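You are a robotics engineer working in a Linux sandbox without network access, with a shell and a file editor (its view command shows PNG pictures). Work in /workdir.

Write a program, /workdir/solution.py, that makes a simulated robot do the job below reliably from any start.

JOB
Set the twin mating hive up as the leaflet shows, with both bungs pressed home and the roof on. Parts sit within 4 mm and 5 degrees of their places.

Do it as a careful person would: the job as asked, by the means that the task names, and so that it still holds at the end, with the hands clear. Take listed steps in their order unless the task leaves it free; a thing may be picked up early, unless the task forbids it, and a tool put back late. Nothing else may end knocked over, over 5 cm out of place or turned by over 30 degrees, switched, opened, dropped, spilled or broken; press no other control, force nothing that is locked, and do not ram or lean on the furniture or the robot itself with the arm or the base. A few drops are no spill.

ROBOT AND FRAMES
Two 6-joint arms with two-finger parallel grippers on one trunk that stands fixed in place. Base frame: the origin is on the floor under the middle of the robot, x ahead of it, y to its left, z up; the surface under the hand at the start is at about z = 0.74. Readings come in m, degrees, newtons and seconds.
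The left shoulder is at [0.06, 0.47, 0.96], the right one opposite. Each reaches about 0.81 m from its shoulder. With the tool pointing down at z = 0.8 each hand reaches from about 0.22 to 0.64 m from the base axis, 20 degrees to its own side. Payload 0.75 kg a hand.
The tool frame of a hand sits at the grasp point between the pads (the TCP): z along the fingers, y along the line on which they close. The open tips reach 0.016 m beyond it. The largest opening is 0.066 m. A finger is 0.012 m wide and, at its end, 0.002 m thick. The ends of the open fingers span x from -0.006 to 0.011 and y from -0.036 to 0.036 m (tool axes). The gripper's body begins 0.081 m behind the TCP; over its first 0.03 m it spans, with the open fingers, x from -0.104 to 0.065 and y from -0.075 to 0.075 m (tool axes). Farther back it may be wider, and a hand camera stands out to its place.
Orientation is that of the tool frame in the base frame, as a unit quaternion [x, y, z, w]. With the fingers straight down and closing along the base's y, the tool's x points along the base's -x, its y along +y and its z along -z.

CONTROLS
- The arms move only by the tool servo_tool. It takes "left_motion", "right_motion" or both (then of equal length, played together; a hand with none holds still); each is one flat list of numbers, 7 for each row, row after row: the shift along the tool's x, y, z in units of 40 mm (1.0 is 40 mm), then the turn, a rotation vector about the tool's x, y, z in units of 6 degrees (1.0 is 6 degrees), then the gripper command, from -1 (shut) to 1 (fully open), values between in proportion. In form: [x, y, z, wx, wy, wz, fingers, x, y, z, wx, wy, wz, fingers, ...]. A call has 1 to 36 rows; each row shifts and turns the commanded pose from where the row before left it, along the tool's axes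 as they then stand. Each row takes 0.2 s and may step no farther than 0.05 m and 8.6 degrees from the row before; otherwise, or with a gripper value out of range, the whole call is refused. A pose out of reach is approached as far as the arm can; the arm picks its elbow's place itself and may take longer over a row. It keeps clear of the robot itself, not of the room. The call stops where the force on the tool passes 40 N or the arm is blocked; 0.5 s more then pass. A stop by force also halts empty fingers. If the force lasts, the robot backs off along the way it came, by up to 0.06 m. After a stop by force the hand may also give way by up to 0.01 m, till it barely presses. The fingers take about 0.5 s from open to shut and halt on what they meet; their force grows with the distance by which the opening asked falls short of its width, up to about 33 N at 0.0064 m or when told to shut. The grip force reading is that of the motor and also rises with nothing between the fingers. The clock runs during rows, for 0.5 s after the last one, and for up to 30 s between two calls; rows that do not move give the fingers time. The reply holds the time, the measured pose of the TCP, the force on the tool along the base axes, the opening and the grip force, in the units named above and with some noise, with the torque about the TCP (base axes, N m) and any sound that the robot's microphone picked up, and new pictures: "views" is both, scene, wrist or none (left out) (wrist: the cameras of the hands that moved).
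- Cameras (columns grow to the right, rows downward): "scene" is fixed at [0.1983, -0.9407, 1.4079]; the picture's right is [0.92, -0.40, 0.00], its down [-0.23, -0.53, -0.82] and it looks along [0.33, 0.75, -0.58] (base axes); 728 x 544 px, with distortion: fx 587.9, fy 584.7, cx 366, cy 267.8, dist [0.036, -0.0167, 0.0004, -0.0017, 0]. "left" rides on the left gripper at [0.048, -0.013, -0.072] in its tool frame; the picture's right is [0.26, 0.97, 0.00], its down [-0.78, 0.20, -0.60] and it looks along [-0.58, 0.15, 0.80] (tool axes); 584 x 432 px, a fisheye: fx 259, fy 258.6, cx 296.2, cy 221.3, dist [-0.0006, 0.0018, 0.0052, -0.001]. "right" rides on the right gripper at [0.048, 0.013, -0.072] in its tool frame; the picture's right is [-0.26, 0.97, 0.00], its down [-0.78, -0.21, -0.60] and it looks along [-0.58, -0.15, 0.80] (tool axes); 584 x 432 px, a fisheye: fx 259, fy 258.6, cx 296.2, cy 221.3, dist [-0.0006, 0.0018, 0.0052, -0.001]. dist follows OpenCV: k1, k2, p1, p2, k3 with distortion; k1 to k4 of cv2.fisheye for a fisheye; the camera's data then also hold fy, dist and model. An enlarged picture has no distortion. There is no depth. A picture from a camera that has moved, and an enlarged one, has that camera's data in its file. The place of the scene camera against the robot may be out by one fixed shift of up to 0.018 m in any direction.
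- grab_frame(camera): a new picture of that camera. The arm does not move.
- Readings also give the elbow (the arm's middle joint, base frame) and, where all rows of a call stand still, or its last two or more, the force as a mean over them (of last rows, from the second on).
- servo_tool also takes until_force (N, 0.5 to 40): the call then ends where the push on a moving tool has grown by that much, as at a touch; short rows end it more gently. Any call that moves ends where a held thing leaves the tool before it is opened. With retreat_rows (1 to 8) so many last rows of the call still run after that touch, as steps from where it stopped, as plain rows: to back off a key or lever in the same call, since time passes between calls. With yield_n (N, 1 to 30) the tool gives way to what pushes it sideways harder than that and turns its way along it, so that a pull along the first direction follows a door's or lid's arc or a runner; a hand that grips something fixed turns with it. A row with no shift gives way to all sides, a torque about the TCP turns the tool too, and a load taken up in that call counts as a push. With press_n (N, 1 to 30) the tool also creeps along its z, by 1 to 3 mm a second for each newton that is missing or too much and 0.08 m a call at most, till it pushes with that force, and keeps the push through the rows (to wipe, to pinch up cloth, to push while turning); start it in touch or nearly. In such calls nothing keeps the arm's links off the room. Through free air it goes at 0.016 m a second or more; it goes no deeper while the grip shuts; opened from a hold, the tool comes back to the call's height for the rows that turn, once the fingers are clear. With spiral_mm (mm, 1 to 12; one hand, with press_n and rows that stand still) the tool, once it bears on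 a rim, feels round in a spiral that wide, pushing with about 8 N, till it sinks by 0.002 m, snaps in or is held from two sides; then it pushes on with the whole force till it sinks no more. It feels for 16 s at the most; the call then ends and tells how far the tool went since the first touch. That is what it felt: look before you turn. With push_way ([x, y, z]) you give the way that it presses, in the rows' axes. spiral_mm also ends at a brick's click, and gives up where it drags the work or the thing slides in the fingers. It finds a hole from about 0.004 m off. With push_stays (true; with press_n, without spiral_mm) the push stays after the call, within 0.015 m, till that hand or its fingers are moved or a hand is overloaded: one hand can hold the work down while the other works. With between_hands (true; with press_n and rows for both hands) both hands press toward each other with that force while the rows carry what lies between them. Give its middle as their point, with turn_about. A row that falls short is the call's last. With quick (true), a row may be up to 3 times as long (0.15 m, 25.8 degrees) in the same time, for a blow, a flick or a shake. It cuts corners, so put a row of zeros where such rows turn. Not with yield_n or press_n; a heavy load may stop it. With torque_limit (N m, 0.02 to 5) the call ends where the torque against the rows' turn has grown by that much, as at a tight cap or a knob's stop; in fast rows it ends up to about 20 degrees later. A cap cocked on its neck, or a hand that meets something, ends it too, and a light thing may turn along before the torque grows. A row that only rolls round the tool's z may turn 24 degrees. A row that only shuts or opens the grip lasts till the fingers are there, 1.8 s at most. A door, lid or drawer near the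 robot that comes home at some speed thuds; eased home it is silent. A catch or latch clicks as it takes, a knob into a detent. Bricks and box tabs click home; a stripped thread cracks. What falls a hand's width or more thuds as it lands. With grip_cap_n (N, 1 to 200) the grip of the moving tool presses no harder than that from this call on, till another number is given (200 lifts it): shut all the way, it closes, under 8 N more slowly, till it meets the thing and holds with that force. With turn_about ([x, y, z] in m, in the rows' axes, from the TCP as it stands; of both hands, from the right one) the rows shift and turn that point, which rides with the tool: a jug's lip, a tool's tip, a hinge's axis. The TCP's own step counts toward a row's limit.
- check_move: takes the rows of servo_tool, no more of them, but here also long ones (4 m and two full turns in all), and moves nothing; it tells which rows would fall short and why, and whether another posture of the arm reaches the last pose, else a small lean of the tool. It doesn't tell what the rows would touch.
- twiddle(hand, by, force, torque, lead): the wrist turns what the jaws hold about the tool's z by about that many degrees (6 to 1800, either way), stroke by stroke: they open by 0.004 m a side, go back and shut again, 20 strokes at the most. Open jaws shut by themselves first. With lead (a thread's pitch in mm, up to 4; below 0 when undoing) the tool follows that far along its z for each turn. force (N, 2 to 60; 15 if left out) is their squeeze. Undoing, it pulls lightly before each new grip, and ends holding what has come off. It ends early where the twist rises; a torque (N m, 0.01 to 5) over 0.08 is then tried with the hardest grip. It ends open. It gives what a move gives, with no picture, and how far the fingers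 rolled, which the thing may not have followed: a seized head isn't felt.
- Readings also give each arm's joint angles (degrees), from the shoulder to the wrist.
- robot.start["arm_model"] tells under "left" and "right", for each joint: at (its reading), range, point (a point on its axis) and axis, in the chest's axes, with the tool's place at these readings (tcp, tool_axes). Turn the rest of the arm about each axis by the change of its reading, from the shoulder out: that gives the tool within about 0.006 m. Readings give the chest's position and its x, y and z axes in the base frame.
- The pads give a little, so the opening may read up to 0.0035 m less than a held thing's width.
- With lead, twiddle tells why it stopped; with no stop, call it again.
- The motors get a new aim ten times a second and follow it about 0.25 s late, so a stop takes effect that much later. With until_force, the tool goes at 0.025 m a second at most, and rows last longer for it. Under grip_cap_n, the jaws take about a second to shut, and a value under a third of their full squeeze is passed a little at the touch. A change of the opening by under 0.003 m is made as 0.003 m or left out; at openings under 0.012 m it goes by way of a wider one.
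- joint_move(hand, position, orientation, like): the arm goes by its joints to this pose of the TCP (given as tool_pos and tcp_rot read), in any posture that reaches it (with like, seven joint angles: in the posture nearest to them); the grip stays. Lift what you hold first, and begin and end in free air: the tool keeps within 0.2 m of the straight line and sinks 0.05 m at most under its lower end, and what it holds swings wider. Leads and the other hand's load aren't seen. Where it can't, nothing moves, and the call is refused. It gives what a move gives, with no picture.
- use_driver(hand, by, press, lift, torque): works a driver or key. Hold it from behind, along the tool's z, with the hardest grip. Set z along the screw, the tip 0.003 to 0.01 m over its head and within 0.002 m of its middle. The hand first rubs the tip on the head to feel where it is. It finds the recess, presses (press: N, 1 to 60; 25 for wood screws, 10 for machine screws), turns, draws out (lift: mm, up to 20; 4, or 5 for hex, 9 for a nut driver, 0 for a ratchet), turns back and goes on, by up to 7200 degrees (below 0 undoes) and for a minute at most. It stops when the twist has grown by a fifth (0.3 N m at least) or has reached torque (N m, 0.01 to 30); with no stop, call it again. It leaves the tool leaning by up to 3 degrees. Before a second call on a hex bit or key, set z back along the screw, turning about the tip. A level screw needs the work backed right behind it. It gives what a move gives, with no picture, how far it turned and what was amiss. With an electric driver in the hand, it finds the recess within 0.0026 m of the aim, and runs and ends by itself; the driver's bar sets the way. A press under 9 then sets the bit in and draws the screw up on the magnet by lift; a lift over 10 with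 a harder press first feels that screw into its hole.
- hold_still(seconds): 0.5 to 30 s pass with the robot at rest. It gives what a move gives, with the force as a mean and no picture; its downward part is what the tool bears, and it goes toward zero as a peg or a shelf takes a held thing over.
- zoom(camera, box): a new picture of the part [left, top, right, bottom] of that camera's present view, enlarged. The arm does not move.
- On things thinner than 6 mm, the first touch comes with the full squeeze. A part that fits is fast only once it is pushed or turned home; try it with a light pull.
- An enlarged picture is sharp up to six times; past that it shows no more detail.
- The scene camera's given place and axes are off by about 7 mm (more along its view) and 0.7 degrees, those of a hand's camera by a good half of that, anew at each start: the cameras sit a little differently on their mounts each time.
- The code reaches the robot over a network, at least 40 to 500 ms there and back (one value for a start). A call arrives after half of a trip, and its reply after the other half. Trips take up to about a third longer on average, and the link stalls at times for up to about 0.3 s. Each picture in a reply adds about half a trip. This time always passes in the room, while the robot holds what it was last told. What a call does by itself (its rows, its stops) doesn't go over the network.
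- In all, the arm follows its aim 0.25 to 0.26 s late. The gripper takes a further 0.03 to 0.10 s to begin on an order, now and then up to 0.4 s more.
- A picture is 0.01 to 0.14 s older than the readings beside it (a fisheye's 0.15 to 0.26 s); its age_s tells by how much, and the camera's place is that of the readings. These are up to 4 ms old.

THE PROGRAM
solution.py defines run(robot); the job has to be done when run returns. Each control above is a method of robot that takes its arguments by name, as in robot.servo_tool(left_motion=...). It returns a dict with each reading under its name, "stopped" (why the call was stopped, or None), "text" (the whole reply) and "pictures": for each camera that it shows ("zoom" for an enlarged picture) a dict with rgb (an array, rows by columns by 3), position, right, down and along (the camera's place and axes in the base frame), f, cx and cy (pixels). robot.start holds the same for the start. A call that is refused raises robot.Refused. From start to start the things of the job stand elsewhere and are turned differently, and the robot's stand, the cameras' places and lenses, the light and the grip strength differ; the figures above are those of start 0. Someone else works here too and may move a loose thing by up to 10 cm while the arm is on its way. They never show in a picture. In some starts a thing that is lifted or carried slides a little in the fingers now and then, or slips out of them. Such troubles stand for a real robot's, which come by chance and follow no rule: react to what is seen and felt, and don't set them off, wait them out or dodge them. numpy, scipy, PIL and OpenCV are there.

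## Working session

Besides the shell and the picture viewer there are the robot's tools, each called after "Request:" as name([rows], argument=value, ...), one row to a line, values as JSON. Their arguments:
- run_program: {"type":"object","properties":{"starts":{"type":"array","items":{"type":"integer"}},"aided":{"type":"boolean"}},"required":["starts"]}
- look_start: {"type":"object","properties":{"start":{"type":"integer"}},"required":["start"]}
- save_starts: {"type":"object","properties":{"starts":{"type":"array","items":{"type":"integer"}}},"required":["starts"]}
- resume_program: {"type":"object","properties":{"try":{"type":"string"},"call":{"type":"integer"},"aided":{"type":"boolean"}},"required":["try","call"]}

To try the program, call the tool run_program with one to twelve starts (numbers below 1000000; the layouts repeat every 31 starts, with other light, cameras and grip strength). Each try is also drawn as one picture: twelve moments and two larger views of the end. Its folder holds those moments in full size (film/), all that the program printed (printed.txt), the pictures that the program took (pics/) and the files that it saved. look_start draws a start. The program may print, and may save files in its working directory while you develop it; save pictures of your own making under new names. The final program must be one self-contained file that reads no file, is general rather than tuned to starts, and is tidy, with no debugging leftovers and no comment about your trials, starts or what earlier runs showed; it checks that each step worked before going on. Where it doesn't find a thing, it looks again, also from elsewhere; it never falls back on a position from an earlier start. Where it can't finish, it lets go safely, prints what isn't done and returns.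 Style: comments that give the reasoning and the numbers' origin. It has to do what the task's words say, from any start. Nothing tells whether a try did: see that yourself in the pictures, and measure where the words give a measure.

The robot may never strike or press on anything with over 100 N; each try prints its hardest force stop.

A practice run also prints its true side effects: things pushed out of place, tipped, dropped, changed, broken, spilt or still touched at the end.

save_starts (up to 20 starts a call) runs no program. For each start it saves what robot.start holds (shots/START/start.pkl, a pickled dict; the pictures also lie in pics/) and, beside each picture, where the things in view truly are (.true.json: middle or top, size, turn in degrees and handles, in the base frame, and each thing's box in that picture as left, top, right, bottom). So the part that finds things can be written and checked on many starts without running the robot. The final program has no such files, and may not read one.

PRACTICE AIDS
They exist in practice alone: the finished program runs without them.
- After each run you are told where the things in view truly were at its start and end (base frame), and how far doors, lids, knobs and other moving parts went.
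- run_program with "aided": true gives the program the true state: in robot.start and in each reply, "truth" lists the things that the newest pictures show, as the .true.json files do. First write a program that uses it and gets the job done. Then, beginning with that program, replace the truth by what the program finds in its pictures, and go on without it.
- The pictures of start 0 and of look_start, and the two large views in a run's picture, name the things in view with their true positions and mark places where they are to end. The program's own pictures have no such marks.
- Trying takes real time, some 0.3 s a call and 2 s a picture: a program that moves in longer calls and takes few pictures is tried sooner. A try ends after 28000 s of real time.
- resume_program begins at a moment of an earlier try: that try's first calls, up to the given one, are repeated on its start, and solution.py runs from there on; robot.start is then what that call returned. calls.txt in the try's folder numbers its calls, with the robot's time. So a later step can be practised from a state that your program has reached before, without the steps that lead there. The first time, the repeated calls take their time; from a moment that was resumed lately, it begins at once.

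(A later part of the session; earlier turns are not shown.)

```bash
cd /workdir && cat src/85_fitting.py src/90_job.py
```

```text
# ---------------------------------------------------------------------------------------------
# Setting the parts into the hive.
# ---------------------------------------------------------------------------------------------

# Each part has a narrows on its way down: the height over its seat at which it would first touch,
# the height by which it is through, the level of the edge that has to enter, and how exactly that
# is lined up (mm).
NARROWS = {"divider": (105, 92, 0, 0.8), "feeder": (13, 8, 73, 1), "frame": (13, 8, 83, 1), "slide": (32, 3, 0, 0.8),
           "cover": (4.5, 2, 0, 1), "bung": (6, 3.2, 0, 0.8), "roof": (17, 3, 0, 1.2)}
SETTING_ROOM = 0.009    # plans leave room for the fingers to open this much, about twice what they need
PRESSES = 3             # how often a bung is pressed without a snap


def sweep(offset, radius):
    """Shifts that lead to a place and twice round it."""
    angles = np.linspace(0, 4 * np.pi, 17)[1:, None] if radius else np.zeros((3, 1))
    circle = np.c_[np.cos(angles), np.sin(angles), 0 * angles] * radius * np.minimum(angles / np.pi, 1)
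    return np.vstack([np.outer([1 / 3, 2 / 3, 1], offset), offset + circle, offset])


class Fitter(Handler):
    def __init__(self, robot):
        super().__init__(robot)
        self.regrasps, self.presses, self.snapped = collections.Counter(), collections.Counter(), set()

    # ---- choosing ----

    def setting_costs(self, hand, kind, tools, openings, names, loose=(), leeway=0.0):
        """For each hold the cost of its best free seat, and that seat."""
        # Any turn of a bung is as good as another: its holds cover them all, a single hold needs them all.
        turns = likenesses(kind)[:1 if kind == "bung" and len(tools) > 1 else None]
        seats = [Seat(base, local @ turned) for base, local in self.free_seats(kind) for turned in turns]
        costs = np.array([self.rate(hand, shift(z=DROP[kind]) @ self.seat_pose(seat) @ tools, openings, HOVER[kind], names, loose, leeway)
                          for seat in seats])
        return costs.min(0), [seats[index] for index in costs.argmin(0)]

    def values(self, kind, loose=()):
        """For each hand and hold: what it still costs to get a part into a seat; and the best such setting."""
        grips, values, settings = self.grips[kind], {}, []
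        names = [name for name in self.around() if kind_of(name) != kind or name in self.seated]
        tools, openings = grips.tools[grips.fit], grips.widths[grips.fit] + SETTING_ROOM
        for hand in HANDS:
            values[hand] = np.full(len(grips.tools), np.inf)
            costs, seats = self.setting_costs(hand, kind, tools, openings, names, loose)
            values[hand][grips.fit], best = costs, np.argmin(costs)
            settings.append((costs[best], self.seat_pose(seats[best]) @ tools[best], openings[best]))
        if kind == "bung":
            values = {hand: np.resize(value.reshape(len(likenesses(kind)), -1).min(0), len(value)) for hand, value in values.items()}
        for _ in range(2):
            values = {hand: np.minimum(values[hand], (grips.passing_costs + values[OTHER_HAND[hand]] + grips.costs).min(1))
                      for hand in HANDS}
        return values, min(settings, key=lambda setting: setting[0])

    def regrasp_costs(self, name, tools, values):
        """What it costs to go on from some holds by putting a part down on the bench first."""
        grips, costs = self.grips[kind_of(name)], np.full(len(tools), np.inf)
        for tilt in RESTS.get(kind_of(name), ()):
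            M = lying(self.nodes[name].shape, turn(0, tilt * DEG))
            onward = min((value + grips.costs)[grips.off_bench(M)].min() for value in values.values())
            costs = np.minimum(costs, onward + np.maximum(-clearance(M @ tools, grips.probes, []), 0) / (3 * MM))
        # The bench may have no spot that helps, so this way is trusted less each time.
        return costs + REGRASP + 6 * self.regrasps[name]

    def fetch(self, kind):
        """Takes a part of a kind, or something that is in its way; False if no hand can reach its seats."""
        values, (cost, *_) = self.values(kind)
        if not np.isfinite(cost):
            cost, tool, opening = self.values(kind, self.loose())[1]
            blockers = self.in_the_way(tool, opening, self.loose())
            if not np.isfinite(cost) or not blockers:
                return False
            self.pick_up_any(blockers)
            return True
        names, plans = [name for name in self.unseated() if kind_of(name) == kind], []
        # One that lies amiss in the hive comes first.
        amiss = [name for name in names if ground_gap(self.footprint(name), self.footprint("hive")) < -0.01]
        for name in amiss or names:
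            regrasps = self.regrasp_costs(name, self.grips[kind].tools, values)
            plans.append(self.plan_taking(name, {hand: np.minimum(values[hand], regrasps) for hand in HANDS}, self.loose(name)))
        self.pick_up(min(plans, key=lambda plan: plan.cost))
        return True

    def deliver(self, hand):
        """Sets a held part in its seat, or else brings it into a better hold."""
        arm = self.arms[hand]
        kind, held = kind_of(arm.load), inverse(self.nodes[arm.load].local)
        # A hold never comes out quite as planned, so it is judged more mildly than plans are.
        (cost,), (seat,) = self.setting_costs(hand, kind, held[None], arm.width + 3 * MM, self.around(), leeway=3 * DEG)
        cost += 9 * arm.attempts
        if cost > 8:
            values = self.values(kind)[0]
            passing, (regrasp,) = self.passing_costs(hand, values), self.regrasp_costs(arm.load, held[None], values)
            if passing.min() < min(cost - 3, regrasp):
                return self.pass_on(hand, passing)
            if regrasp < cost or not np.isfinite(cost):
                self.regrasps[arm.load] += 1
                return self.put_down(hand, values)
        arm.attempts += 1
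        self.set_in(hand, arm.load, seat)

    # ---- setting ----

    def off_seat(self, name, seat, M=None):
        """How far a part's middle lies off a seat, and its turn; a bung may be turned any way about its axis."""
        M, centre = inverse(self.pose(seat.base)) @ (self.pose(name) if M is None else M), self.nodes[name].shape.centre
        turned = Rotation.from_matrix(M[:3, :3] @ seat.local[:3, :3].T).as_rotvec()
        return apply(M, centre) - apply(seat.local, centre), turned * [1, 1, kind_of(name) != "bung"]

    def watch(self, hand, name, seat, scene=False):
        """Looks at a held part and its seat together; through the scene camera too where the part hides its seat."""
        bases = sorted({"hive", seat.base}, reverse=True)
        if not self.inspect(hand, name, *bases)["hive"]:
            self.miss_none({"hive": self.look("scene", [*bases, name], self.corners(name, "hive"))["hive"]})
        elif scene:
            self.look("scene", [*bases, name], self.corners(name))

    def aim(self, name, seat, height):
        M = shift(z=height) @ self.seat_pose(seat)
        if kind_of(name) == "slide":
            # A slide is lined up a little off the wall.  It then leans its lower edge on the wall,
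            # which leads it into the 4 mm slot, and it comes upright as it goes in.
            lean, nearer = (np.interp(height / MM, (12, 28, 36, 41), values) for values in ((0, 5, 5, 5), (0, 2, 2, -2.5)))
            M = M @ pose(turn(0, lean * DEG), nearer * MM * Y_AXIS)
        return M @ inverse(self.nodes[name].local)

    def line_up(self, hand, name, seat, height, point, within):
        """Moves and looks in turn until a look finds nothing more to correct."""
        for attempt in range(4):
            self.settle(hand, self.aim(name, seat, height), within, point=point)
            self.watch(hand, name, seat, scene=not attempt)
            if self.settle(hand, self.aim(name, seat, height), 1.4 * within, point=point, tries=0, height=7 * MM):
                return

    def lower(self, hand, name, seat, touch, through, point):
        """Lowers a part through a narrows in short steps.  If it catches, it is pushed lightly, drawn to its place and swayed."""
        def height():
            return self.miss(hand, self.aim(name, seat, 0), point)[0][2]

        self.glide(hand, self.aim(name, seat, min(touch + 4 * MM, height() - 2 * MM)), CREEP, point)
        self.glide(hand, self.aim(name, seat, max(touch - 4 * MM, 0)), CREEP, point)
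        self.anchor(hand)
        stalls = 0
        for _ in range(10):
            before = height()
            if before < through or stalls == 3:
                break
            if before < touch - 2.5 * MM and not stalls:
                self.glide(hand, self.aim(name, seat, max(through - 3.5 * MM, before - 9 * MM)), CREEP, point, afresh=True)
            else:
                # Under the push the hand follows sideways by only about three quarters.
                off = self.miss(hand, self.aim(name, seat, before), point)[0] * [1, 1, 0]
                self.press(hand, 2, sway=sweep(-1.3 * off, (0, 2, 3.5)[stalls] * MM))
            stalls = 0 if height() < before - 1.2 * MM else stalls + 1
        return height() < through

    def set_in(self, hand, name, seat):
        kind, self.heard = kind_of(name), ""
        self.rest(OTHER_HAND[hand])
        self.travel(hand, self.aim(name, seat, HOVER[kind]))
        self.watch(hand, name, seat)
        touch, through, level, within = np.array(NARROWS[kind]) * MM
        if DROP[kind]:
            # Up to its lugs a hanging part has 8 mm of room all round.
            self.settle(hand, self.aim(name, seat, HOVER[kind]), 3 * MM, height=0.015)
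        for _ in range(3):
            point = apply(self.nodes[name].local, level * UP)
            self.line_up(hand, name, seat, touch + LINE_UP, point, within)
            sunk = self.lower(hand, name, seat, touch, through, point)
            # The hand also sinks where the part turns between the fingers instead of going in.
            self.watch(hand, name, seat, scene=True)
            off, turned = self.off_seat(name, seat)
            if np.linalg.norm(turned) > 10 * DEG:
                raise Trouble(f"the {name} has turned in the fingers")
            if off[2] + 0.6 * np.linalg.norm(turned[:2]) * self.nodes[name].shape.radius < through + (3 if sunk else 1) * MM:
                break
        else:
            raise Trouble(f"the {name} does not go in")
        if kind == "divider":
            for height in (0.06, 0.03, 0.008):
                self.glide(hand, self.aim(name, seat, height), CREEP, afresh=True)
            self.press(hand, 4, rows=8)
        self.presses[name] = 0
        self.snapped.discard(name)
        self.assume_seated(name, seat)
        self.let_go(hand, seat.base)
        self.note_snap(name)

    def note_snap(self, name):
        if "snap" in self.heard:
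            self.snapped.add(name)

    def press_home(self, name):
        """Pushes on the middle of a bung with shut fingers, as upright as either arm can hold them."""
        tools = leaning(self.rng, 3000) @ pose(p=-FINGERTIP)
        tools[:, :3, 3] += apply(self.pose(name), self.nodes[name].shape.high * UP)
        costs = {hand: self.rate(hand, tools, 0, 0.03, self.around(name)) + 25 * (1 + tools[:, 2, 2])
                 + 0.3 * gap(self.pose(hand), tools)[1] for hand in HANDS}
        hand, self.heard = min(HANDS, key=lambda hand: costs[hand].min()), ""
        if np.isinf(costs[hand].min()):
            raise Trouble(f"no hand can press the {name}")
        self.touch_down(hand, name, inverse(self.pose(name)) @ tools[np.argmin(costs[hand])])
        self.presses[name] += 1
        self.unchecked.append(name)
        try:
            self.bear_down(hand, 30)        # the firmest push that such a fit may need
        finally:
            self.note_snap(name)
        self.nudge(hand, 0.03 * UP)
        self.set_opening(hand, 0.05)

    # ---- checking ----

    def fits(self, name, seat, M=None):
        """The job allows 4 mm and 5 degrees; the rest is left for the error of seeing."""
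        off, turned = self.off_seat(name, seat, M)
        return np.linalg.norm(off) < 3.6 * MM and abs(off[2]) < 3 * MM and np.linalg.norm(turned) < 4 * DEG

    def vote(self, picture, name, seat):
        """1 if a picture shows a part in its seat, -1 if it shows it elsewhere or not at all, 0 if it cannot tell."""
        self.add(name, seat.base, seat.local, SEATED_PLAY, self.nodes[name].shape)
        there = self.match(picture, name)
        if there.count < 25:
            return 0
        other = max((self.match(picture, name, scale * FREE_PLAY) for scale in (1, 4)),
                    key=lambda match: match.score if match.count > 0.6 * there.count else -np.inf)
        best = other if other.count > 0.6 * there.count and other.score > there.score + 0.4 else there
        if best.support < SURE:
            return -int(there.count > 60)
        return (1 if best.support > 0.6 else 0) if self.fits(name, seat, best.view @ best.seen) else -1

    def check_seat(self, name):
        """Looks whether a part sits right; where the first pictures do not agree that it does, a close view decides."""
        seat, left, pictures, votes = self.seated[name], self.nodes[name].local, [], []

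        def consult(camera):
            pictures.append(self.shoot(camera, self.corners(name) if camera == "scene" else None))
            self.track(pictures[-1], "hive")
            if seat.base != "hive":
                self.track(pictures[-1], seat.base)
            votes.append(self.vote(pictures[-1], name, seat))

        for camera in (*(hand for hand in HANDS if not self.at_rest(hand)), "scene"):
            consult(camera)
        if min(votes) < 0 or not any(votes):
            self.miss_none(self.look("scene", ["hive"], self.corners("hive")))
            hand = self.close_up(name)
            if hand:
                consult(hand)
                votes[-1] *= 1.5
        good = sum(votes) >= 0
        self.add(name, seat.base, *((seat.local, SEATED_PLAY) if good else (left, FREE_PLAY)), self.nodes[name].shape)
        self.nodes[name].play = SEATED_PLAY if good else FREE_PLAY
        seen = [self.track(picture, name) for picture, vote in zip(pictures, votes) if vote > 0 or not good]
        self.unseat(name)
        if good:
            self.seated[name] = seat
        else:
            self.miss_none({name: any(seen)})
            raise Trouble(f"the {name} does not sit right")

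    def audit(self, kinds):
        """Looks again at parts that were set before; any that seems amiss is then checked."""
        picture = self.shoot("scene", self.corners("hive"))
        self.miss_none({"hive": self.track(picture, "hive")})
        self.unchecked += [name for name, seat in self.seated.items() if kind_of(name) in kinds
                           and (self.track(picture, name) is False or not self.fits(name, seat))]


# ---------------------------------------------------------------------------------------------
# The job.  Each step is chosen afresh from what is believed, so after any trouble the program
# only has to get its hands clear and its belief right again.
# ---------------------------------------------------------------------------------------------

PATIENCE = 40           # steps without a part more in its seat
# Before these parts hide them, and at the end, the parts that were set earlier are looked at again.
AUDITS = {"cover": ("divider", "feeder", "frame"), "roof": ("cover", "bung"), None: ("slide", "roof")}


class Builder(Siter):
    def __init__(self, robot):
        super().__init__(robot)
        self.sited, self.audits = False, dict(AUDITS)
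        # A plan that finds no choice at all ends in one of the last two.
        self.mishaps = Trouble, robot.Refused, ValueError, LookupError

    def next_kind(self):
        return next((kind for kind in SEATS if self.free_seats(kind)), None)

    def needed(self):
        return [name for name in self.missing if name not in (*ROUGH, "slide stand")]

    def step(self):
        """Does the next thing that is to be done; False once there is none."""
        holder, needed = next((hand for hand in HANDS if self.arms[hand].load), None), self.needed()
        unpressed = [name for name in self.seated
                     if kind_of(name) == "bung" and name not in self.snapped and self.presses[name] < PRESSES]
        if needed and not (holder and "hive" in self.things):
            self.seek(needed)
            if self.needed():
                raise Trouble(f"the {self.needed()[0]} is nowhere to be seen")
        elif holder and self.sited and kind_of(self.arms[holder].load) == self.next_kind():
            self.deliver(holder)
        elif holder:
            self.put_down(holder)
        elif self.unchecked:
            self.check_seat(self.unchecked[0])
        elif unpressed:
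            self.press_home(unpressed[0])
        elif self.next_kind() in self.audits:
            for hand in HANDS:
                self.rest(hand)
            self.audit(self.audits.pop(self.next_kind()))
        elif self.next_kind():
            self.keep_clear = []
            self.review("scene", [name for name in self.unseated() if name not in FIXTURES])
            if not self.needed():
                self.sited = self.fetch(self.next_kind()) if self.sited else not self.move_hive()
        else:
            return False
        return True

    def refit(self, hand):
        """Finds a thing again that has turned or slid between the fingers."""
        name = self.arms[hand].load
        node, picture, about = self.nodes[name], self.shoot(hand), pose(p=PINCH)
        held, guesses = node.local, []
        for angle in sorted(np.arange(-100, 101, 20) * DEG, key=abs):
            node.local = about @ pose(turn(1, angle)) @ inverse(about) @ held
            match = self.match(picture, name, 6 * node.play)
            if match.count >= 25 and match.support > SURE:
                guesses.append((match.score - 0.2 * abs(angle), match))
        node.local = held
        if guesses:
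            match = max(guesses, key=lambda guess: guess[0])[1]
            node.local = self.nodes[f"{hand} camera"].local @ match.seen
            self.loosen(name, 4 * node.play)
            self.absorb(name, match)
        return bool(guesses)

    def recover(self):
        """Gets the hands clear of everything, and finds out what they still hold."""
        self.note(self.robot.hold_still(seconds=0.6))
        for hand, arm in sorted(self.arms.items(), key=lambda item: item[1].load is not None):
            with contextlib.suppress(*self.mishaps):
                if arm.load and not self.holds(hand):
                    name, arm.load = arm.load, None
                    self.attach(name, None)
                    self.lose(name)
                if arm.load == "hive":
                    self.let_go(hand)
                elif arm.load:
                    known = self.look(hand, [arm.load])[arm.load] is not False or self.refit(hand)
                    self.nudge(hand, UP * (self.lift_for(arm.load) if "hive" in self.things else RIM * MM))
                    if not known:
                        self.put_down_blind(hand)
                elif not self.at_rest(hand):
                    self.withdraw(hand, max(arm.opening + 0.01, FULL_OPENING * (arm.fingers + 1) / 2))

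    def work(self):
        """Goes on step by step until the job is done or stops getting on; returns what was last amiss."""
        best, idle, amiss = 0, 0, None
        while idle < PATIENCE:
            try:
                if not self.step():
                    return None
            except self.mishaps as trouble:
                amiss, idle = str(trouble), idle + 2
                self.recover()
            best, idle = max(best, len(self.seated)), 0 if len(self.seated) > best else idle + 1
        return amiss or "the work did not get on"

    def finish(self):
        """Leaves nothing in the hands and the hands clear."""
        for hand, arm in self.arms.items():
            with contextlib.suppress(*self.mishaps):
                if arm.load:
                    self.put_down(hand)
            # Failing that, the thing is set down on whatever is under it.
            with contextlib.suppress(*self.mishaps):
                if arm.load:
                    for _ in range(4):
                        self.press(hand, 2, rows=30)
                    self.let_go(hand)
            with contextlib.suppress(*self.mishaps):
                self.rest(hand)


def run(robot):
    builder = Builder(robot)
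    builder.survey()
    amiss = builder.work()
    builder.finish()
    if amiss:
        left = [kind for kind, seats in SEATS.items() if sum(kind_of(name) == kind for name in builder.seated) < len(seats)]
        print(f"Not done: {amiss}.  Still to be set: {', '.join(left) or 'nothing'}.")
    for name in builder.seated:
        if kind_of(name) == "bung" and name not in builder.snapped:
            print(f"Not sure: {name} was not heard to snap home.")
```

```bash
cd /workdir && cat src/80_handling.py
```

```text
# ---------------------------------------------------------------------------------------------
# Taking hold of things, putting them aside, and passing them from hand to hand.  Ways to do so
# are compared by a cost; an easy hold costs about 2.
# ---------------------------------------------------------------------------------------------

BACK_OFF = 0.05             # a hand comes and goes this far along its fingers
LINE_UP = 9 * MM            # the height of a hand is good to about 5 mm
SQUEEZE = 0.005             # the opening may read 3.5 mm less than a held thing's width, known to 1.5 mm
REGRASP, IN_THE_WAY = 16, 25        # putting a thing down to take it anew; putting another aside first
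NO_ROOM = 60                        # taking a thing for which the hand reaches no free spot

Plan = collections.namedtuple("Plan", "cost hand name grip tool width")


def leaning(rng, count):
    """Random attitudes of a hand that points down, leaning towards its camera or away from it."""
    return pose(turn(2, rng.uniform(-np.pi, np.pi, count)) @ turn(1, np.pi - rng.uniform(0, 62 * DEG, count))
                @ turn(2, rng.choice((0, np.pi), count) + rng.normal(size=count) * 12 * DEG))


class Handler(Seeker):
    def __init__(self, robot):
        super().__init__(robot)
        self.grips = {kind: Grips(kind, self.shapes[kind], self.robot_shapes) for kind in PINCHES}
        self.tried, self.keep_clear = [], []

    # ---- rating holds ----

    def loose(self, *without):
        """The things that could be put aside."""
        return [name for name in self.around(*without) if kind_of(name) in RESTS and name not in self.seated]

    def reach_cost(self, hand, *tools, leeway=0.0):
        """The strain of passing through several stacks of tool poses, one after the other."""
        angles = np.array([solve(stack, hand) for stack in tools])
        swing = abs(angles - angles[0]).max((0, -1))
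        return strain(angles, leeway).max(0) + np.where(swing < 60 * DEG, (swing / (40 * DEG)) ** 2, np.inf)

    def rooms_for(self, tools, opening, names):
        """The hand's least clearances from the bench and from some things, on its way to these poses."""
        probes, solids = self.hand_probes(opening), self.solids(names)
        return np.min([clearances(tools @ shift(z=-back), probes, solids) for back in (0, 0.02, BACK_OFF)], axis=0)

    def opening_for(self, tool, width, names, leeways):
        """The fingers open as far as leaves equal room inside and outside of them."""
        openings = np.minimum(width + np.array(leeways) * MM, FULL_OPENING)
        return max(openings, key=lambda opening: min(self.rooms_for(tool, opening, names).min(), (opening - width) / 2))

    def rate(self, hand, tools, openings, lift, names, loose=(), leeway=0.0):
        """The cost of each tool pose among some things, and of the straight way up from there."""
        cost = self.reach_cost(hand, tools, shift(z=lift) @ tools, tools @ shift(z=-BACK_OFF), leeway=leeway)
        openings, movable = np.broadcast_to(openings, cost.shape), np.array([[name in loose] for name in ("bench", *names, "mount")])
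        for opening in np.unique(openings[np.isfinite(cost)]):
            some = np.flatnonzero(np.isfinite(cost) & (openings == opening))
            rooms = self.rooms_for(tools[some], opening, names)
            cost[some] += np.where(rooms > np.where(movable, MM, -2 * MM), (np.maximum(6 * MM - rooms, 0) / (4 * MM)) ** 2,
                                   np.where(movable, IN_THE_WAY, np.inf)).sum(0)
        # The hand's camera sees most from above.
        return cost + 0.5 * (1 - tools[:, 2, 0]) + 0.7 * (1 + tools[:, 2, 2])

    def lift_for(self, name):
        """How far a thing has to rise to be free of all round it."""
        lifts = np.array([0.025, 0.04, 0.06, 0.08, 0.1, 0.12])
        probes = self.load_probes(name, np.eye(4))
        room = clearance(pose(p=np.outer(lifts, UP)) @ self.pose(name), probes, self.solids(self.around(name)))
        return lifts[np.argmax(room > min(0.012, room.max() - MM))]

    def plan_taking(self, name, values=None, loose=()):
        """The best way to take a thing; values tell for each hand what each hold costs from then on."""
        grips, M, lift, plans = self.grips[kind_of(name)], self.pose(name), self.lift_for(name), []
        for hand in HANDS:
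            cost = grips.costs + (0 if values is None else values[hand])
            some = np.flatnonzero(np.isfinite(cost))
            cost[some] += self.rate(hand, M @ grips.tools[some], grips.widths[some] + 0.01, lift, self.around(name), loose)
            # A hold that was used on this thing before has not done the job.
            for plan in self.tried:
                if (plan.hand, plan.name) == (hand, name):
                    distance, angle = gap(plan.tool, grips.tools)
                    cost += 3 * np.exp(-distance / 0.03 - angle / (30 * DEG))
            best = np.argmin(cost)
            plans.append(Plan(cost[best], hand, name, best, grips.tools[best], grips.widths[best]))
        return min(plans, key=lambda plan: plan.cost)

    def in_the_way(self, tool, opening, loose):
        """The loose things that a hand would touch on its way to a pose; that way is noted to be kept clear."""
        points = apply(np.array([tool, tool @ shift(z=-BACK_OFF)]), self.hand_probes(opening)[:, :3]).reshape(-1, 3)
        blockers = [name for name, room in zip(loose, self.rooms_for(tool, opening, loose)[1:]) if room <= MM]
        if blockers:
            self.keep_clear.append(footprint(points[points[:, 2] < points[:, 2].min() + 0.09]))
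        return blockers

    def pick_up(self, plan, pinned=()):
        """Takes a thing as planned, or else the first thing that has to be put aside for that."""
        if not np.isfinite(plan.cost):
            return self.draw_out(plan.name)
        pinned = (*pinned, plan.name)
        blockers = self.in_the_way(self.pose(plan.name) @ plan.tool, plan.width + 0.01, self.loose(*pinned))
        if blockers and plan.cost >= IN_THE_WAY:
            self.pick_up_any(blockers, pinned)
        else:
            self.take(plan)

    def pick_up_any(self, names, pinned=()):
        self.pick_up(min((self.plan_clearing(name, pinned) for name in names), key=lambda plan: plan.cost), pinned)

    # ---- one hand ----

    def inspect(self, hand, name, *more):
        """Looks through the hand's camera at a thing, and at others if they show."""
        seen = self.look(hand, [*more, name])
        if seen.get("hive") is False and self.look("scene", ["hive"], self.corners("hive"))["hive"]:
            seen["hive"] = None
        self.miss_none(seen)
        return seen

    def miss_none(self, seen):
        gone = [name for name in seen if seen[name] is False and name not in FIXTURES]
        for name in set(gone) & set(self.around()):
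            self.lose(name)
        if gone:
            raise Trouble(f"the {gone[0]} is not where it was")

    def neighbours(self, name):
        """What may have been moved into the way, or helps to tell where the hand is."""
        return [other for other in self.unseated()
                if other != name and ground_gap(self.footprint(name), self.footprint(other)) < 0.1]

    def reach_for(self, hand, name, tool, width):
        """Brings the open fingers round a thing, correcting by what the hand's camera shows."""
        self.set_opening(hand, self.opening_for(self.pose(name) @ tool, width, self.around(name), (26, 20, 15, 10)))
        self.travel(hand, self.pose(name) @ tool @ shift(z=-BACK_OFF))
        before = self.pose(name)
        self.inspect(hand, name, *self.neighbours(name))
        if gap(before @ tool, self.pose(name) @ tool)[0] > 0.02:
            raise Trouble(f"the {name} has moved")
        self.glide(hand, self.pose(name) @ tool @ shift(z=-0.02))
        self.inspect(hand, name)
        self.miss_none({name: name not in self.unconfirmed})
        self.settle(hand, self.pose(name) @ tool @ shift(z=-0.02), 2 * MM)
        self.glide(hand, self.pose(name) @ tool, CREEP)
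        if np.linalg.norm(self.miss(hand, self.pose(name) @ tool)[0]) > 0.012:
            raise Trouble(f"the {hand} hand does not get round the {name}")
        self.settle(hand, self.pose(name) @ tool, 1.8 * MM, CREEP, tries=3, height=2 * MM)

    def grip(self, hand, name, grip):
        """Shuts the fingers on a thing; it then lies centred between them and flat against their pads."""
        arm, grips = self.arms[hand], self.grips[kind_of(name)]
        tool, width = grips.tools[grip], grips.widths[grip]
        self.set_opening(hand, 0)
        if not max(width - SQUEEZE, MM) < arm.opening < width + 3 * MM:
            raise Trouble(f"the {hand} hand missed the {name}")
        about = pose(p=PINCH)
        off = difference(about, inverse(self.pose(hand)) @ self.pose(name) @ tool @ about) * [1, 0, 1, 0, 1, 0]
        held = about @ motion(off) @ inverse(about) @ inverse(tool)
        own = adjoint(inverse(held) @ about)
        self.add(name, hand, held, own @ spread([1.5, 0.5, 1.5], [2, 2.5, 2]) @ own.T, self.nodes[name].shape)
        self.nodes[name].play = own @ spread([3, 0.3, 3], [1.5, 5, 1.5]) @ own.T
        arm.load, arm.width, arm.attempts = name, width, 0

    def take(self, plan):
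        hand, lift = plan.hand, self.lift_for(plan.name)
        self.tried.append(plan)
        self.rest(OTHER_HAND[hand])
        self.reach_for(hand, plan.name, plan.tool, plan.width)
        self.grip(hand, plan.name, plan.grip)
        self.nudge(hand, lift * UP)
        self.check_load(hand)

    def holds(self, hand):
        arm = self.arms[hand]
        return arm.opening > max(arm.width - SQUEEZE, MM)

    def check_load(self, hand):
        if not self.holds(hand):
            raise Trouble(f"the {self.arms[hand].load} slipped out of the {hand} hand")
        self.inspect(hand, self.arms[hand].load)

    def withdraw(self, hand, opening):
        """Opens the fingers and draws them back along themselves."""
        self.set_opening(hand, opening)
        self.glide(hand, self.pose(hand) @ shift(z=-0.02), CREEP)
        self.glide(hand, self.pose(hand) @ shift(z=0.02 - BACK_OFF), afresh=True)
        self.anchor(hand)

    def let_go(self, hand, parent=None, leeways=(16, 12, 8, 5)):
        arm = self.arms[hand]
        name, arm.load = arm.load, None
        self.attach(name, parent)
        self.loosen(name, spread(1.5, 1.5))
        self.nodes[name].play = FREE_PLAY
        if parent is None and self.pose(name)[2, 2] > 0.98 and self.pose(name)[2, 3] < TABLE_Z + 0.012:
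            self.level(name)
        self.withdraw(hand, self.opening_for(self.pose(hand), arm.width, self.around(name), leeways))

    # ---- with a fingertip ----

    def touch_down(self, hand, name, tool):
        """Sets the shut fingers down on a thing, at a pose in its frame."""
        self.rest(OTHER_HAND[hand])
        self.set_opening(hand, 0)
        self.travel(hand, shift(z=0.025) @ self.pose(name) @ tool)
        self.inspect(hand, name)
        self.settle(hand, shift(z=LINE_UP) @ self.pose(name) @ tool, 2 * MM, point=FINGERTIP)
        self.glide(hand, self.pose(name) @ tool, CREEP, FINGERTIP)
        self.press(hand, 2, rows=10)

    def stroke_starts(self, name, ways):
        """Where a fingertip may begin to draw a thing each of some ways, and the costs: on its top, or behind it as a rake."""
        rng, shape, M, eye = self.rng, self.nodes[name].shape, self.pose(name), self.middle(name) + UP
        behind = (shape.radius + 0.03) * rng.uniform(size=(len(ways), 1)) ** 2 - 5 * MM
        rays = rng.normal(size=ways.shape) * [2 * MM, 2 * MM, 0] - behind * ways - UP
        nearness, faces = shape.cast(apply(inverse(M), eye), rays @ M[:3, :3])
        spots = eye + rays / np.where(nearness > 0, nearness, 1 / (eye[2] - TABLE_Z))[:, None]
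        # Borne on from above, the thing stays upright while the finger's push, with friction, points well inside its foot.
        hull = apply(M, shape.hull)
        foot = footprint(hull[hull[:, 2] < hull[:, 2].min() + 3 * MM])
        aims = np.stack([spots, spots + (spots[:, 2:] - hull[:, 2].min()) * ways], 1)
        tipping = np.maximum(0.01 + ground_gap(foot, footprint(aims[:, :, None])).max(1), 0) / MM
        on_top = np.where(shape.normals[faces] @ M[2, :3] > 0.8, tipping + rng.uniform(0, 6), np.inf)
        return spots, np.where(nearness > 0, on_top, 0)

    def draw_out(self, name):
        """Draws a thing that no hand can take over the bench by a fingertip: nearer, and into the open."""
        others, pulls, plans = self.around(name), 0.08 * COMPASS, []
        swept = np.maximum(self.footprint(name) + pulls @ COMPASS.T, self.footprint(name))
        rooms = np.min([self.bench_gap(swept)] + [ground_gap(swept, self.footprint(other)) for other in others], axis=0)
        for hand in HANDS:
            far = np.linalg.norm((self.middle(name) + pulls - shoulder(hand))[:, :2], axis=1)
            worth = np.clip(0.02 - rooms, 0, 0.04) / 0.005 + far / 0.01
            ways = self.rng.choice(np.argsort(worth)[:len(pulls) // 4], 20000)
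            spots, cost = self.stroke_starts(name, COMPASS[ways])
            tools = pose(p=spots + 4 * MM * UP) @ leaning(self.rng, len(spots)) @ pose(p=-FINGERTIP)
            cost += worth[ways] + self.rate(hand, tools, 0, 0.02, self.around())
            best = np.argsort(cost)[:200]
            tools, some = tools[best], pulls[ways[best]]
            cost = cost[best] + sum(self.rate(hand, pose(p=share * some) @ tools, 0, 0.02, others) for share in (0.5, 1))
            plans.append((cost.min(), hand, tools[np.argmin(cost)], some[np.argmin(cost)]))
        cost, hand, tool, pull = min(plans, key=lambda plan: plan[0])
        if not np.isfinite(cost):
            raise Trouble(f"no hand can get at the {name}")
        self.touch_down(hand, name, inverse(self.pose(name)) @ tool)
        self.press(hand, 2, sway=np.outer(np.linspace(0, 1, 20), pull))
        self.nudge(hand, 0.05 * UP)
        self.set_opening(hand, FULL_OPENING)
        self.lose(name)
        self.discover(hand)

    # ---- putting things down ----

    def bench_gap(self, prints):
        """How far footprints stay inside the bench's edges."""
        low, high = self.bench_span()
        return (np.r_[high, -low] - prints[..., ::len(COMPASS) // 4]).min(-1)

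    def free_spots(self, name, count=9000):
        """Poses at which a thing can be left, and their costs."""
        kind, shape, rng = kind_of(name), self.nodes[name].shape, self.rng
        others, cells = self.around(name), BENCH_GRID[self.bench_seen]
        zones = np.array([self.footprint(other) for other in others] + [zone - 0.008 for zone in self.keep_clear])
        room = ground_gap(footprint(cells[:, None])[:, None], zones).min(1)
        reach = np.min([np.linalg.norm((cells - shoulder(hand))[:, :2], axis=1) for hand in HANDS], axis=0)
        cells = cells[(room > np.sort(shape.high - shape.low)[1] / 2) & (reach < 0.68)]
        R = turn(2, rng.uniform(-np.pi, np.pi, count)) @ turn(0, rng.choice(RESTS.get(kind, (-90, 90)), count) * DEG)
        spots = lying(shape, R, *(rng.choice(cells, count) - R @ shape.centre).T[:2]) if len(cells) else np.zeros((0, 4, 4))
        prints = footprint(apply(spots, shape.hull))
        gaps = np.min([self.bench_gap(prints) + 0.015] + [ground_gap(prints, zone) for zone in zones], axis=0)
        cells = np.rint((apply(spots, shape.samples)[..., :2] - BENCH_GRID[0, 0, :2]) / 0.01).astype(int)
        bare = self.bench_seen[tuple(np.clip(cells, 0, np.array(self.bench_seen.shape) - 1).T)].mean(0)
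        good = (gaps > 0.012) & (bare > 0.7)
        spots, costs = spots[good], (np.maximum(0.05 - gaps[good], 0) / 0.016) ** 2
        # One cover also lies well on the battens of the other.
        for other in self.loose(name):
            if kind == kind_of(other) == "cover" and self.pose(other)[2, 3] < TABLE_Z + 3 * MM:
                stacked = self.pose(other) @ standing(0, 0, shape.high[2], np.arange(24) * 15 * DEG)
                prints = footprint(apply(stacked, shape.hull))
                gaps = np.min([ground_gap(prints, zone) for zone in np.delete(zones, others.index(other), 0)], axis=0)
                spots, costs = np.vstack([spots, stacked[gaps > 0.005]]), np.r_[costs, np.full(np.sum(gaps > 0.005), 5.0)]
        return spots, costs + np.linalg.norm(spots[:, :2, 3] - self.pose(name)[:2, 3], axis=1) / 0.2

    def plan_clearing(self, name, pinned=()):
        """The best way to take a thing that is only to be put aside."""
        grips, (spots, costs) = self.grips[kind_of(name)], self.free_spots(name)
        some = self.rng.permutation(len(spots))[:300]
        poses = spots[some, None] @ grips.tools
        return self.plan_taking(name, {hand: (strain(solve(poses, hand)) + costs[some, None]).min(0, initial=NO_ROOM)
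                                       for hand in HANDS}, self.loose(name, *pinned))

    def choose_spot(self, hand, values):
        """The free spot within the hand's reach from which the thing is best taken again."""
        name = self.arms[hand].load
        grips, (spots, costs) = self.grips[kind_of(name)], self.free_spots(name)
        # A thing that was taken from a higher place may have to drop the last bit, as the hand meets the bench first.
        held, opening = inverse(self.nodes[name].local), self.arms[hand].width + 0.01
        drops = np.clip(-clearance(spots @ held, self.hand_probes(opening), []), 0, 0.025)
        spots[:, 2, 3] += drops
        costs += drops / (3 * MM) + self.rate(hand, spots @ held, opening, 0.04, self.around())
        order = np.argsort(costs)[:min(400, np.isfinite(costs).sum())]
        spots, costs = spots[order], costs[order]
        if not len(spots):
            raise Trouble(f"there is no room to put the {name} down")
        # First by the arms' reach alone, then exactly for the best few.
        later = np.full(len(spots), 100.0)
        for tilt, taker in itertools.product(np.unique(spots[:, 2, 1].round(1)), HANDS):
            some = np.flatnonzero(spots[:, 2, 1].round(1) == tilt)
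            value = grips.costs + (0 if values is None else values[taker])
            holds = np.flatnonzero(grips.off_bench(spots[some[0]]) & np.isfinite(value))
            holds = holds[np.argsort(value[holds] + self.rng.uniform(0, 4, len(holds)))[:120]]
            cost = strain(solve(spots[some, None] @ grips.tools[holds], taker)) + value[holds]
            later[some] = np.minimum(later[some], cost.min(1, initial=np.inf))

        def total(index):
            with self.imagining({name: spots[index]}):
                return costs[index] + min(self.plan_taking(name, values).cost, 100)

        return spots[min(np.argsort(costs + later)[:5], key=total)]

    def put_down(self, hand, values=None):
        name = self.arms[hand].load
        spot = self.choose_spot(hand, values)

        def aim(height):
            return shift(z=height) @ spot @ inverse(self.nodes[name].local)

        self.rest(OTHER_HAND[hand])
        self.travel(hand, aim(0.04))
        self.inspect(hand, name, *self.neighbours(name))
        self.glide(hand, aim(0.012))
        self.settle(hand, aim(0.012), 4 * MM, tries=2)
        self.glide(hand, aim(0.002), CREEP)
        self.press(hand, 2)
        self.let_go(hand)
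        self.inspect(hand, name)

    def put_down_blind(self, hand):
        """Puts down a thing of which it is not known how it lies in the fingers."""
        name = self.arms[hand].load
        tool = self.choose_spot(hand, None) @ inverse(self.nodes[name].local)
        self.travel(hand, shift(z=self.nodes[name].shape.radius) @ tool)
        self.press(hand, 2, rows=30)
        self.let_go(hand, leeways=(30,))
        self.lose(name)

    # ---- two hands ----

    def meeting(self, giver, held, tool):
        """Where in the air a thing is best passed on, and the cost; held and tool are the two holds."""
        count, taker = 4000, OTHER_HAND[giver]
        places = self.rng.uniform((0.26, -0.16, 0.98), (0.42, 0.16, 1.08), (count, 3))
        given = pose(Rotation.random(count, self.rng).as_matrix(), places)
        M = given @ inverse(held)
        tools = {giver: given, taker: M @ tool}
        cost = sum(self.reach_cost(hand, stack, stack @ shift(z=-BACK_OFF)) + abs(solve(stack, hand)[:, 3:]).sum(1) / 6
                   for hand, stack in tools.items())
        # Each wrist stays on its own side and over the thing, and the thing hangs as upright as it can.
        left, right = (apply(tools[hand], -HAND_LENGTH * UP) for hand in HANDS)
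        cost += 1 - M[:, 2, 2] + np.where((left[:, 1] - right[:, 1] > 0.24) & (np.minimum(left, right)[:, 2] > 0.98), 0, np.inf)
        return M[np.argmin(cost)], cost.min()

    def passing_costs(self, giver, values):
        """The cost of handing a thing over, for each hold of the taker's."""
        arm = self.arms[giver]
        grips, held = self.grips[kind_of(arm.load)], inverse(self.nodes[arm.load].local)
        return values[OTHER_HAND[giver]] + grips.costs + passing_cost(grips.beside(held[None], np.array([arm.width]))[0])

    def pass_on(self, giver, costs):
        taker, arm = OTHER_HAND[giver], self.arms[giver]
        name = arm.load
        grips, held = self.grips[kind_of(name)], inverse(self.nodes[name].local)
        plans = [(*self.meeting(giver, held, grips.tools[grip]), grip) for grip in np.argsort(costs)[:25]]
        M, cost, grip = min(plans, key=lambda plan: plan[1] + costs[plan[2]])
        if not np.isfinite(cost + costs[grip]):
            raise Trouble(f"the {name} cannot be handed over")
        self.rest(taker)
        self.travel(giver, M @ held)
        self.check_load(giver)
        self.reach_for(taker, name, grips.tools[grip], grips.widths[grip])
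        self.grip(taker, name, grip)
        arm.load = None
        self.withdraw(giver, arm.width + 0.016)
        self.check_load(taker)
        self.rest(giver)
```

```bash
cd /workdir && dev/hl 026_start3 380 | cut -c1-3000; echo; dev/lg 026_start3 | awk '/#4[2-4][0-9]/' | cut -c1-220 | head -70
```

```text
026_start3 #381R:slide1 pass #393L:slide1 set ~ OK. [#434 divider does not sit R] OK. #448L:divider [#456 L hand does not get round divider] drawout touch ~ drawout touch ~ [#496 divider is not where it was] seek drawout touch ~ drawout touch ~ #535R:divider [#544 R hand missed divider] #549R:divider [#555 divider is not where it was] seek #566R:divider [#570 divider has moved] #575R:divider [#580 divider has moved] #585R:divider [#595 R hand missed divider] #600R:divider [#609 R hand missed divider] #614R:divider [#623 R hand missed divider] #628R:divider [#636 R hand missed divider] END real 2243 cpu 247 MEM 426.968

  watch #421 slide 1 off(0.6 -1.6 0.8)(-0.3 -0.3 -0.3) sd(0.3 TRUE (-0 0 -0)t1
 LETGO #421 q(-34 26 123 -106 29 -43) F(1 -1 3) w10.7
   vote #425 left slide 1 1 s0.65/0.79 n195 s0.66/0.80 n195 s0.66/0.81 n195
   vote #426 scene slide 1 0 s0.54/0.35 n226 s0.55/0.34 n229 s0.51/0.04 n231
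 CHECK #426 slide 1 off(0.2 -0.4 -0.3)(0.7 -0.2 -0.2) sd(0.3 0.4 0.5)(0.2 0.3 0.3) TRUE (-0 0 -0)t1
  travel #427 left miss(4.6 -2.4 7.6) 0.6 q(69 -20 108 -1 62 -1) F(1 0 -2) w27.7
AUDIT #428 ('divider', 'feeder', 'frame') ['divider', 'frame 1']
   vote #429 scene divider -1 s0.36/-0.25 n209 s0.57/0.63 n203 s0.55/-0.09 n249
  travel #432 left miss(0.7 5.4 10.0) 0.2 q(-41 39 50 -16 71 -136) F(-3 3 -1) w27.7
CLOSEUP #433 divider left
   vote #434 left divider -1 s0.20/-1.35 n146 s0.64/0.86 n135 s0.39/-0.39 n67
TROUBLE #434 the divider does not sit right
   vote #439 left frame 1 1 s0.97/2.33 n95 s0.97/2.35 n95 s0.97/2.36 n95
   vote #440 scene frame 1 -1 s0.76/0.93 n395 s0.98/1.96 n242 s0.98/1.99 n244
  travel #443 left miss(2.2 -1.8 8.0) 0.3 q(70 -20 109 -2 62 -0) F(2 3 2) w65.7
  travel #444 right miss(1.7 -2.5 4.5) 0.3 q(34 49 47 54 63 102) F(-7 -4 0) w55.9
CLOSEUP #445 frame 1 right
   vote #446 right frame 1 1 s0.95/2.16 n163 s0.98/2.39 n171 s0.98/2.39 n171
 CHECK #446 frame 1 off(0.6 0.5 -0.4)(-0.0 -0.9 0.1) sd(0.8 0.6 0.6)(0.4 0.5 0.2) TRUE (-0 1 0)t0
  travel #448 right miss(-2.2 0.5 10.6) 0.4 q(-45 -21 109 -0 64 -3) F(3 -2 3) w65.7
REACH #448 left divider pinch(36 0 96) w6 tilt5 err(9 4 2) yaw-0 tilt5/0
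```

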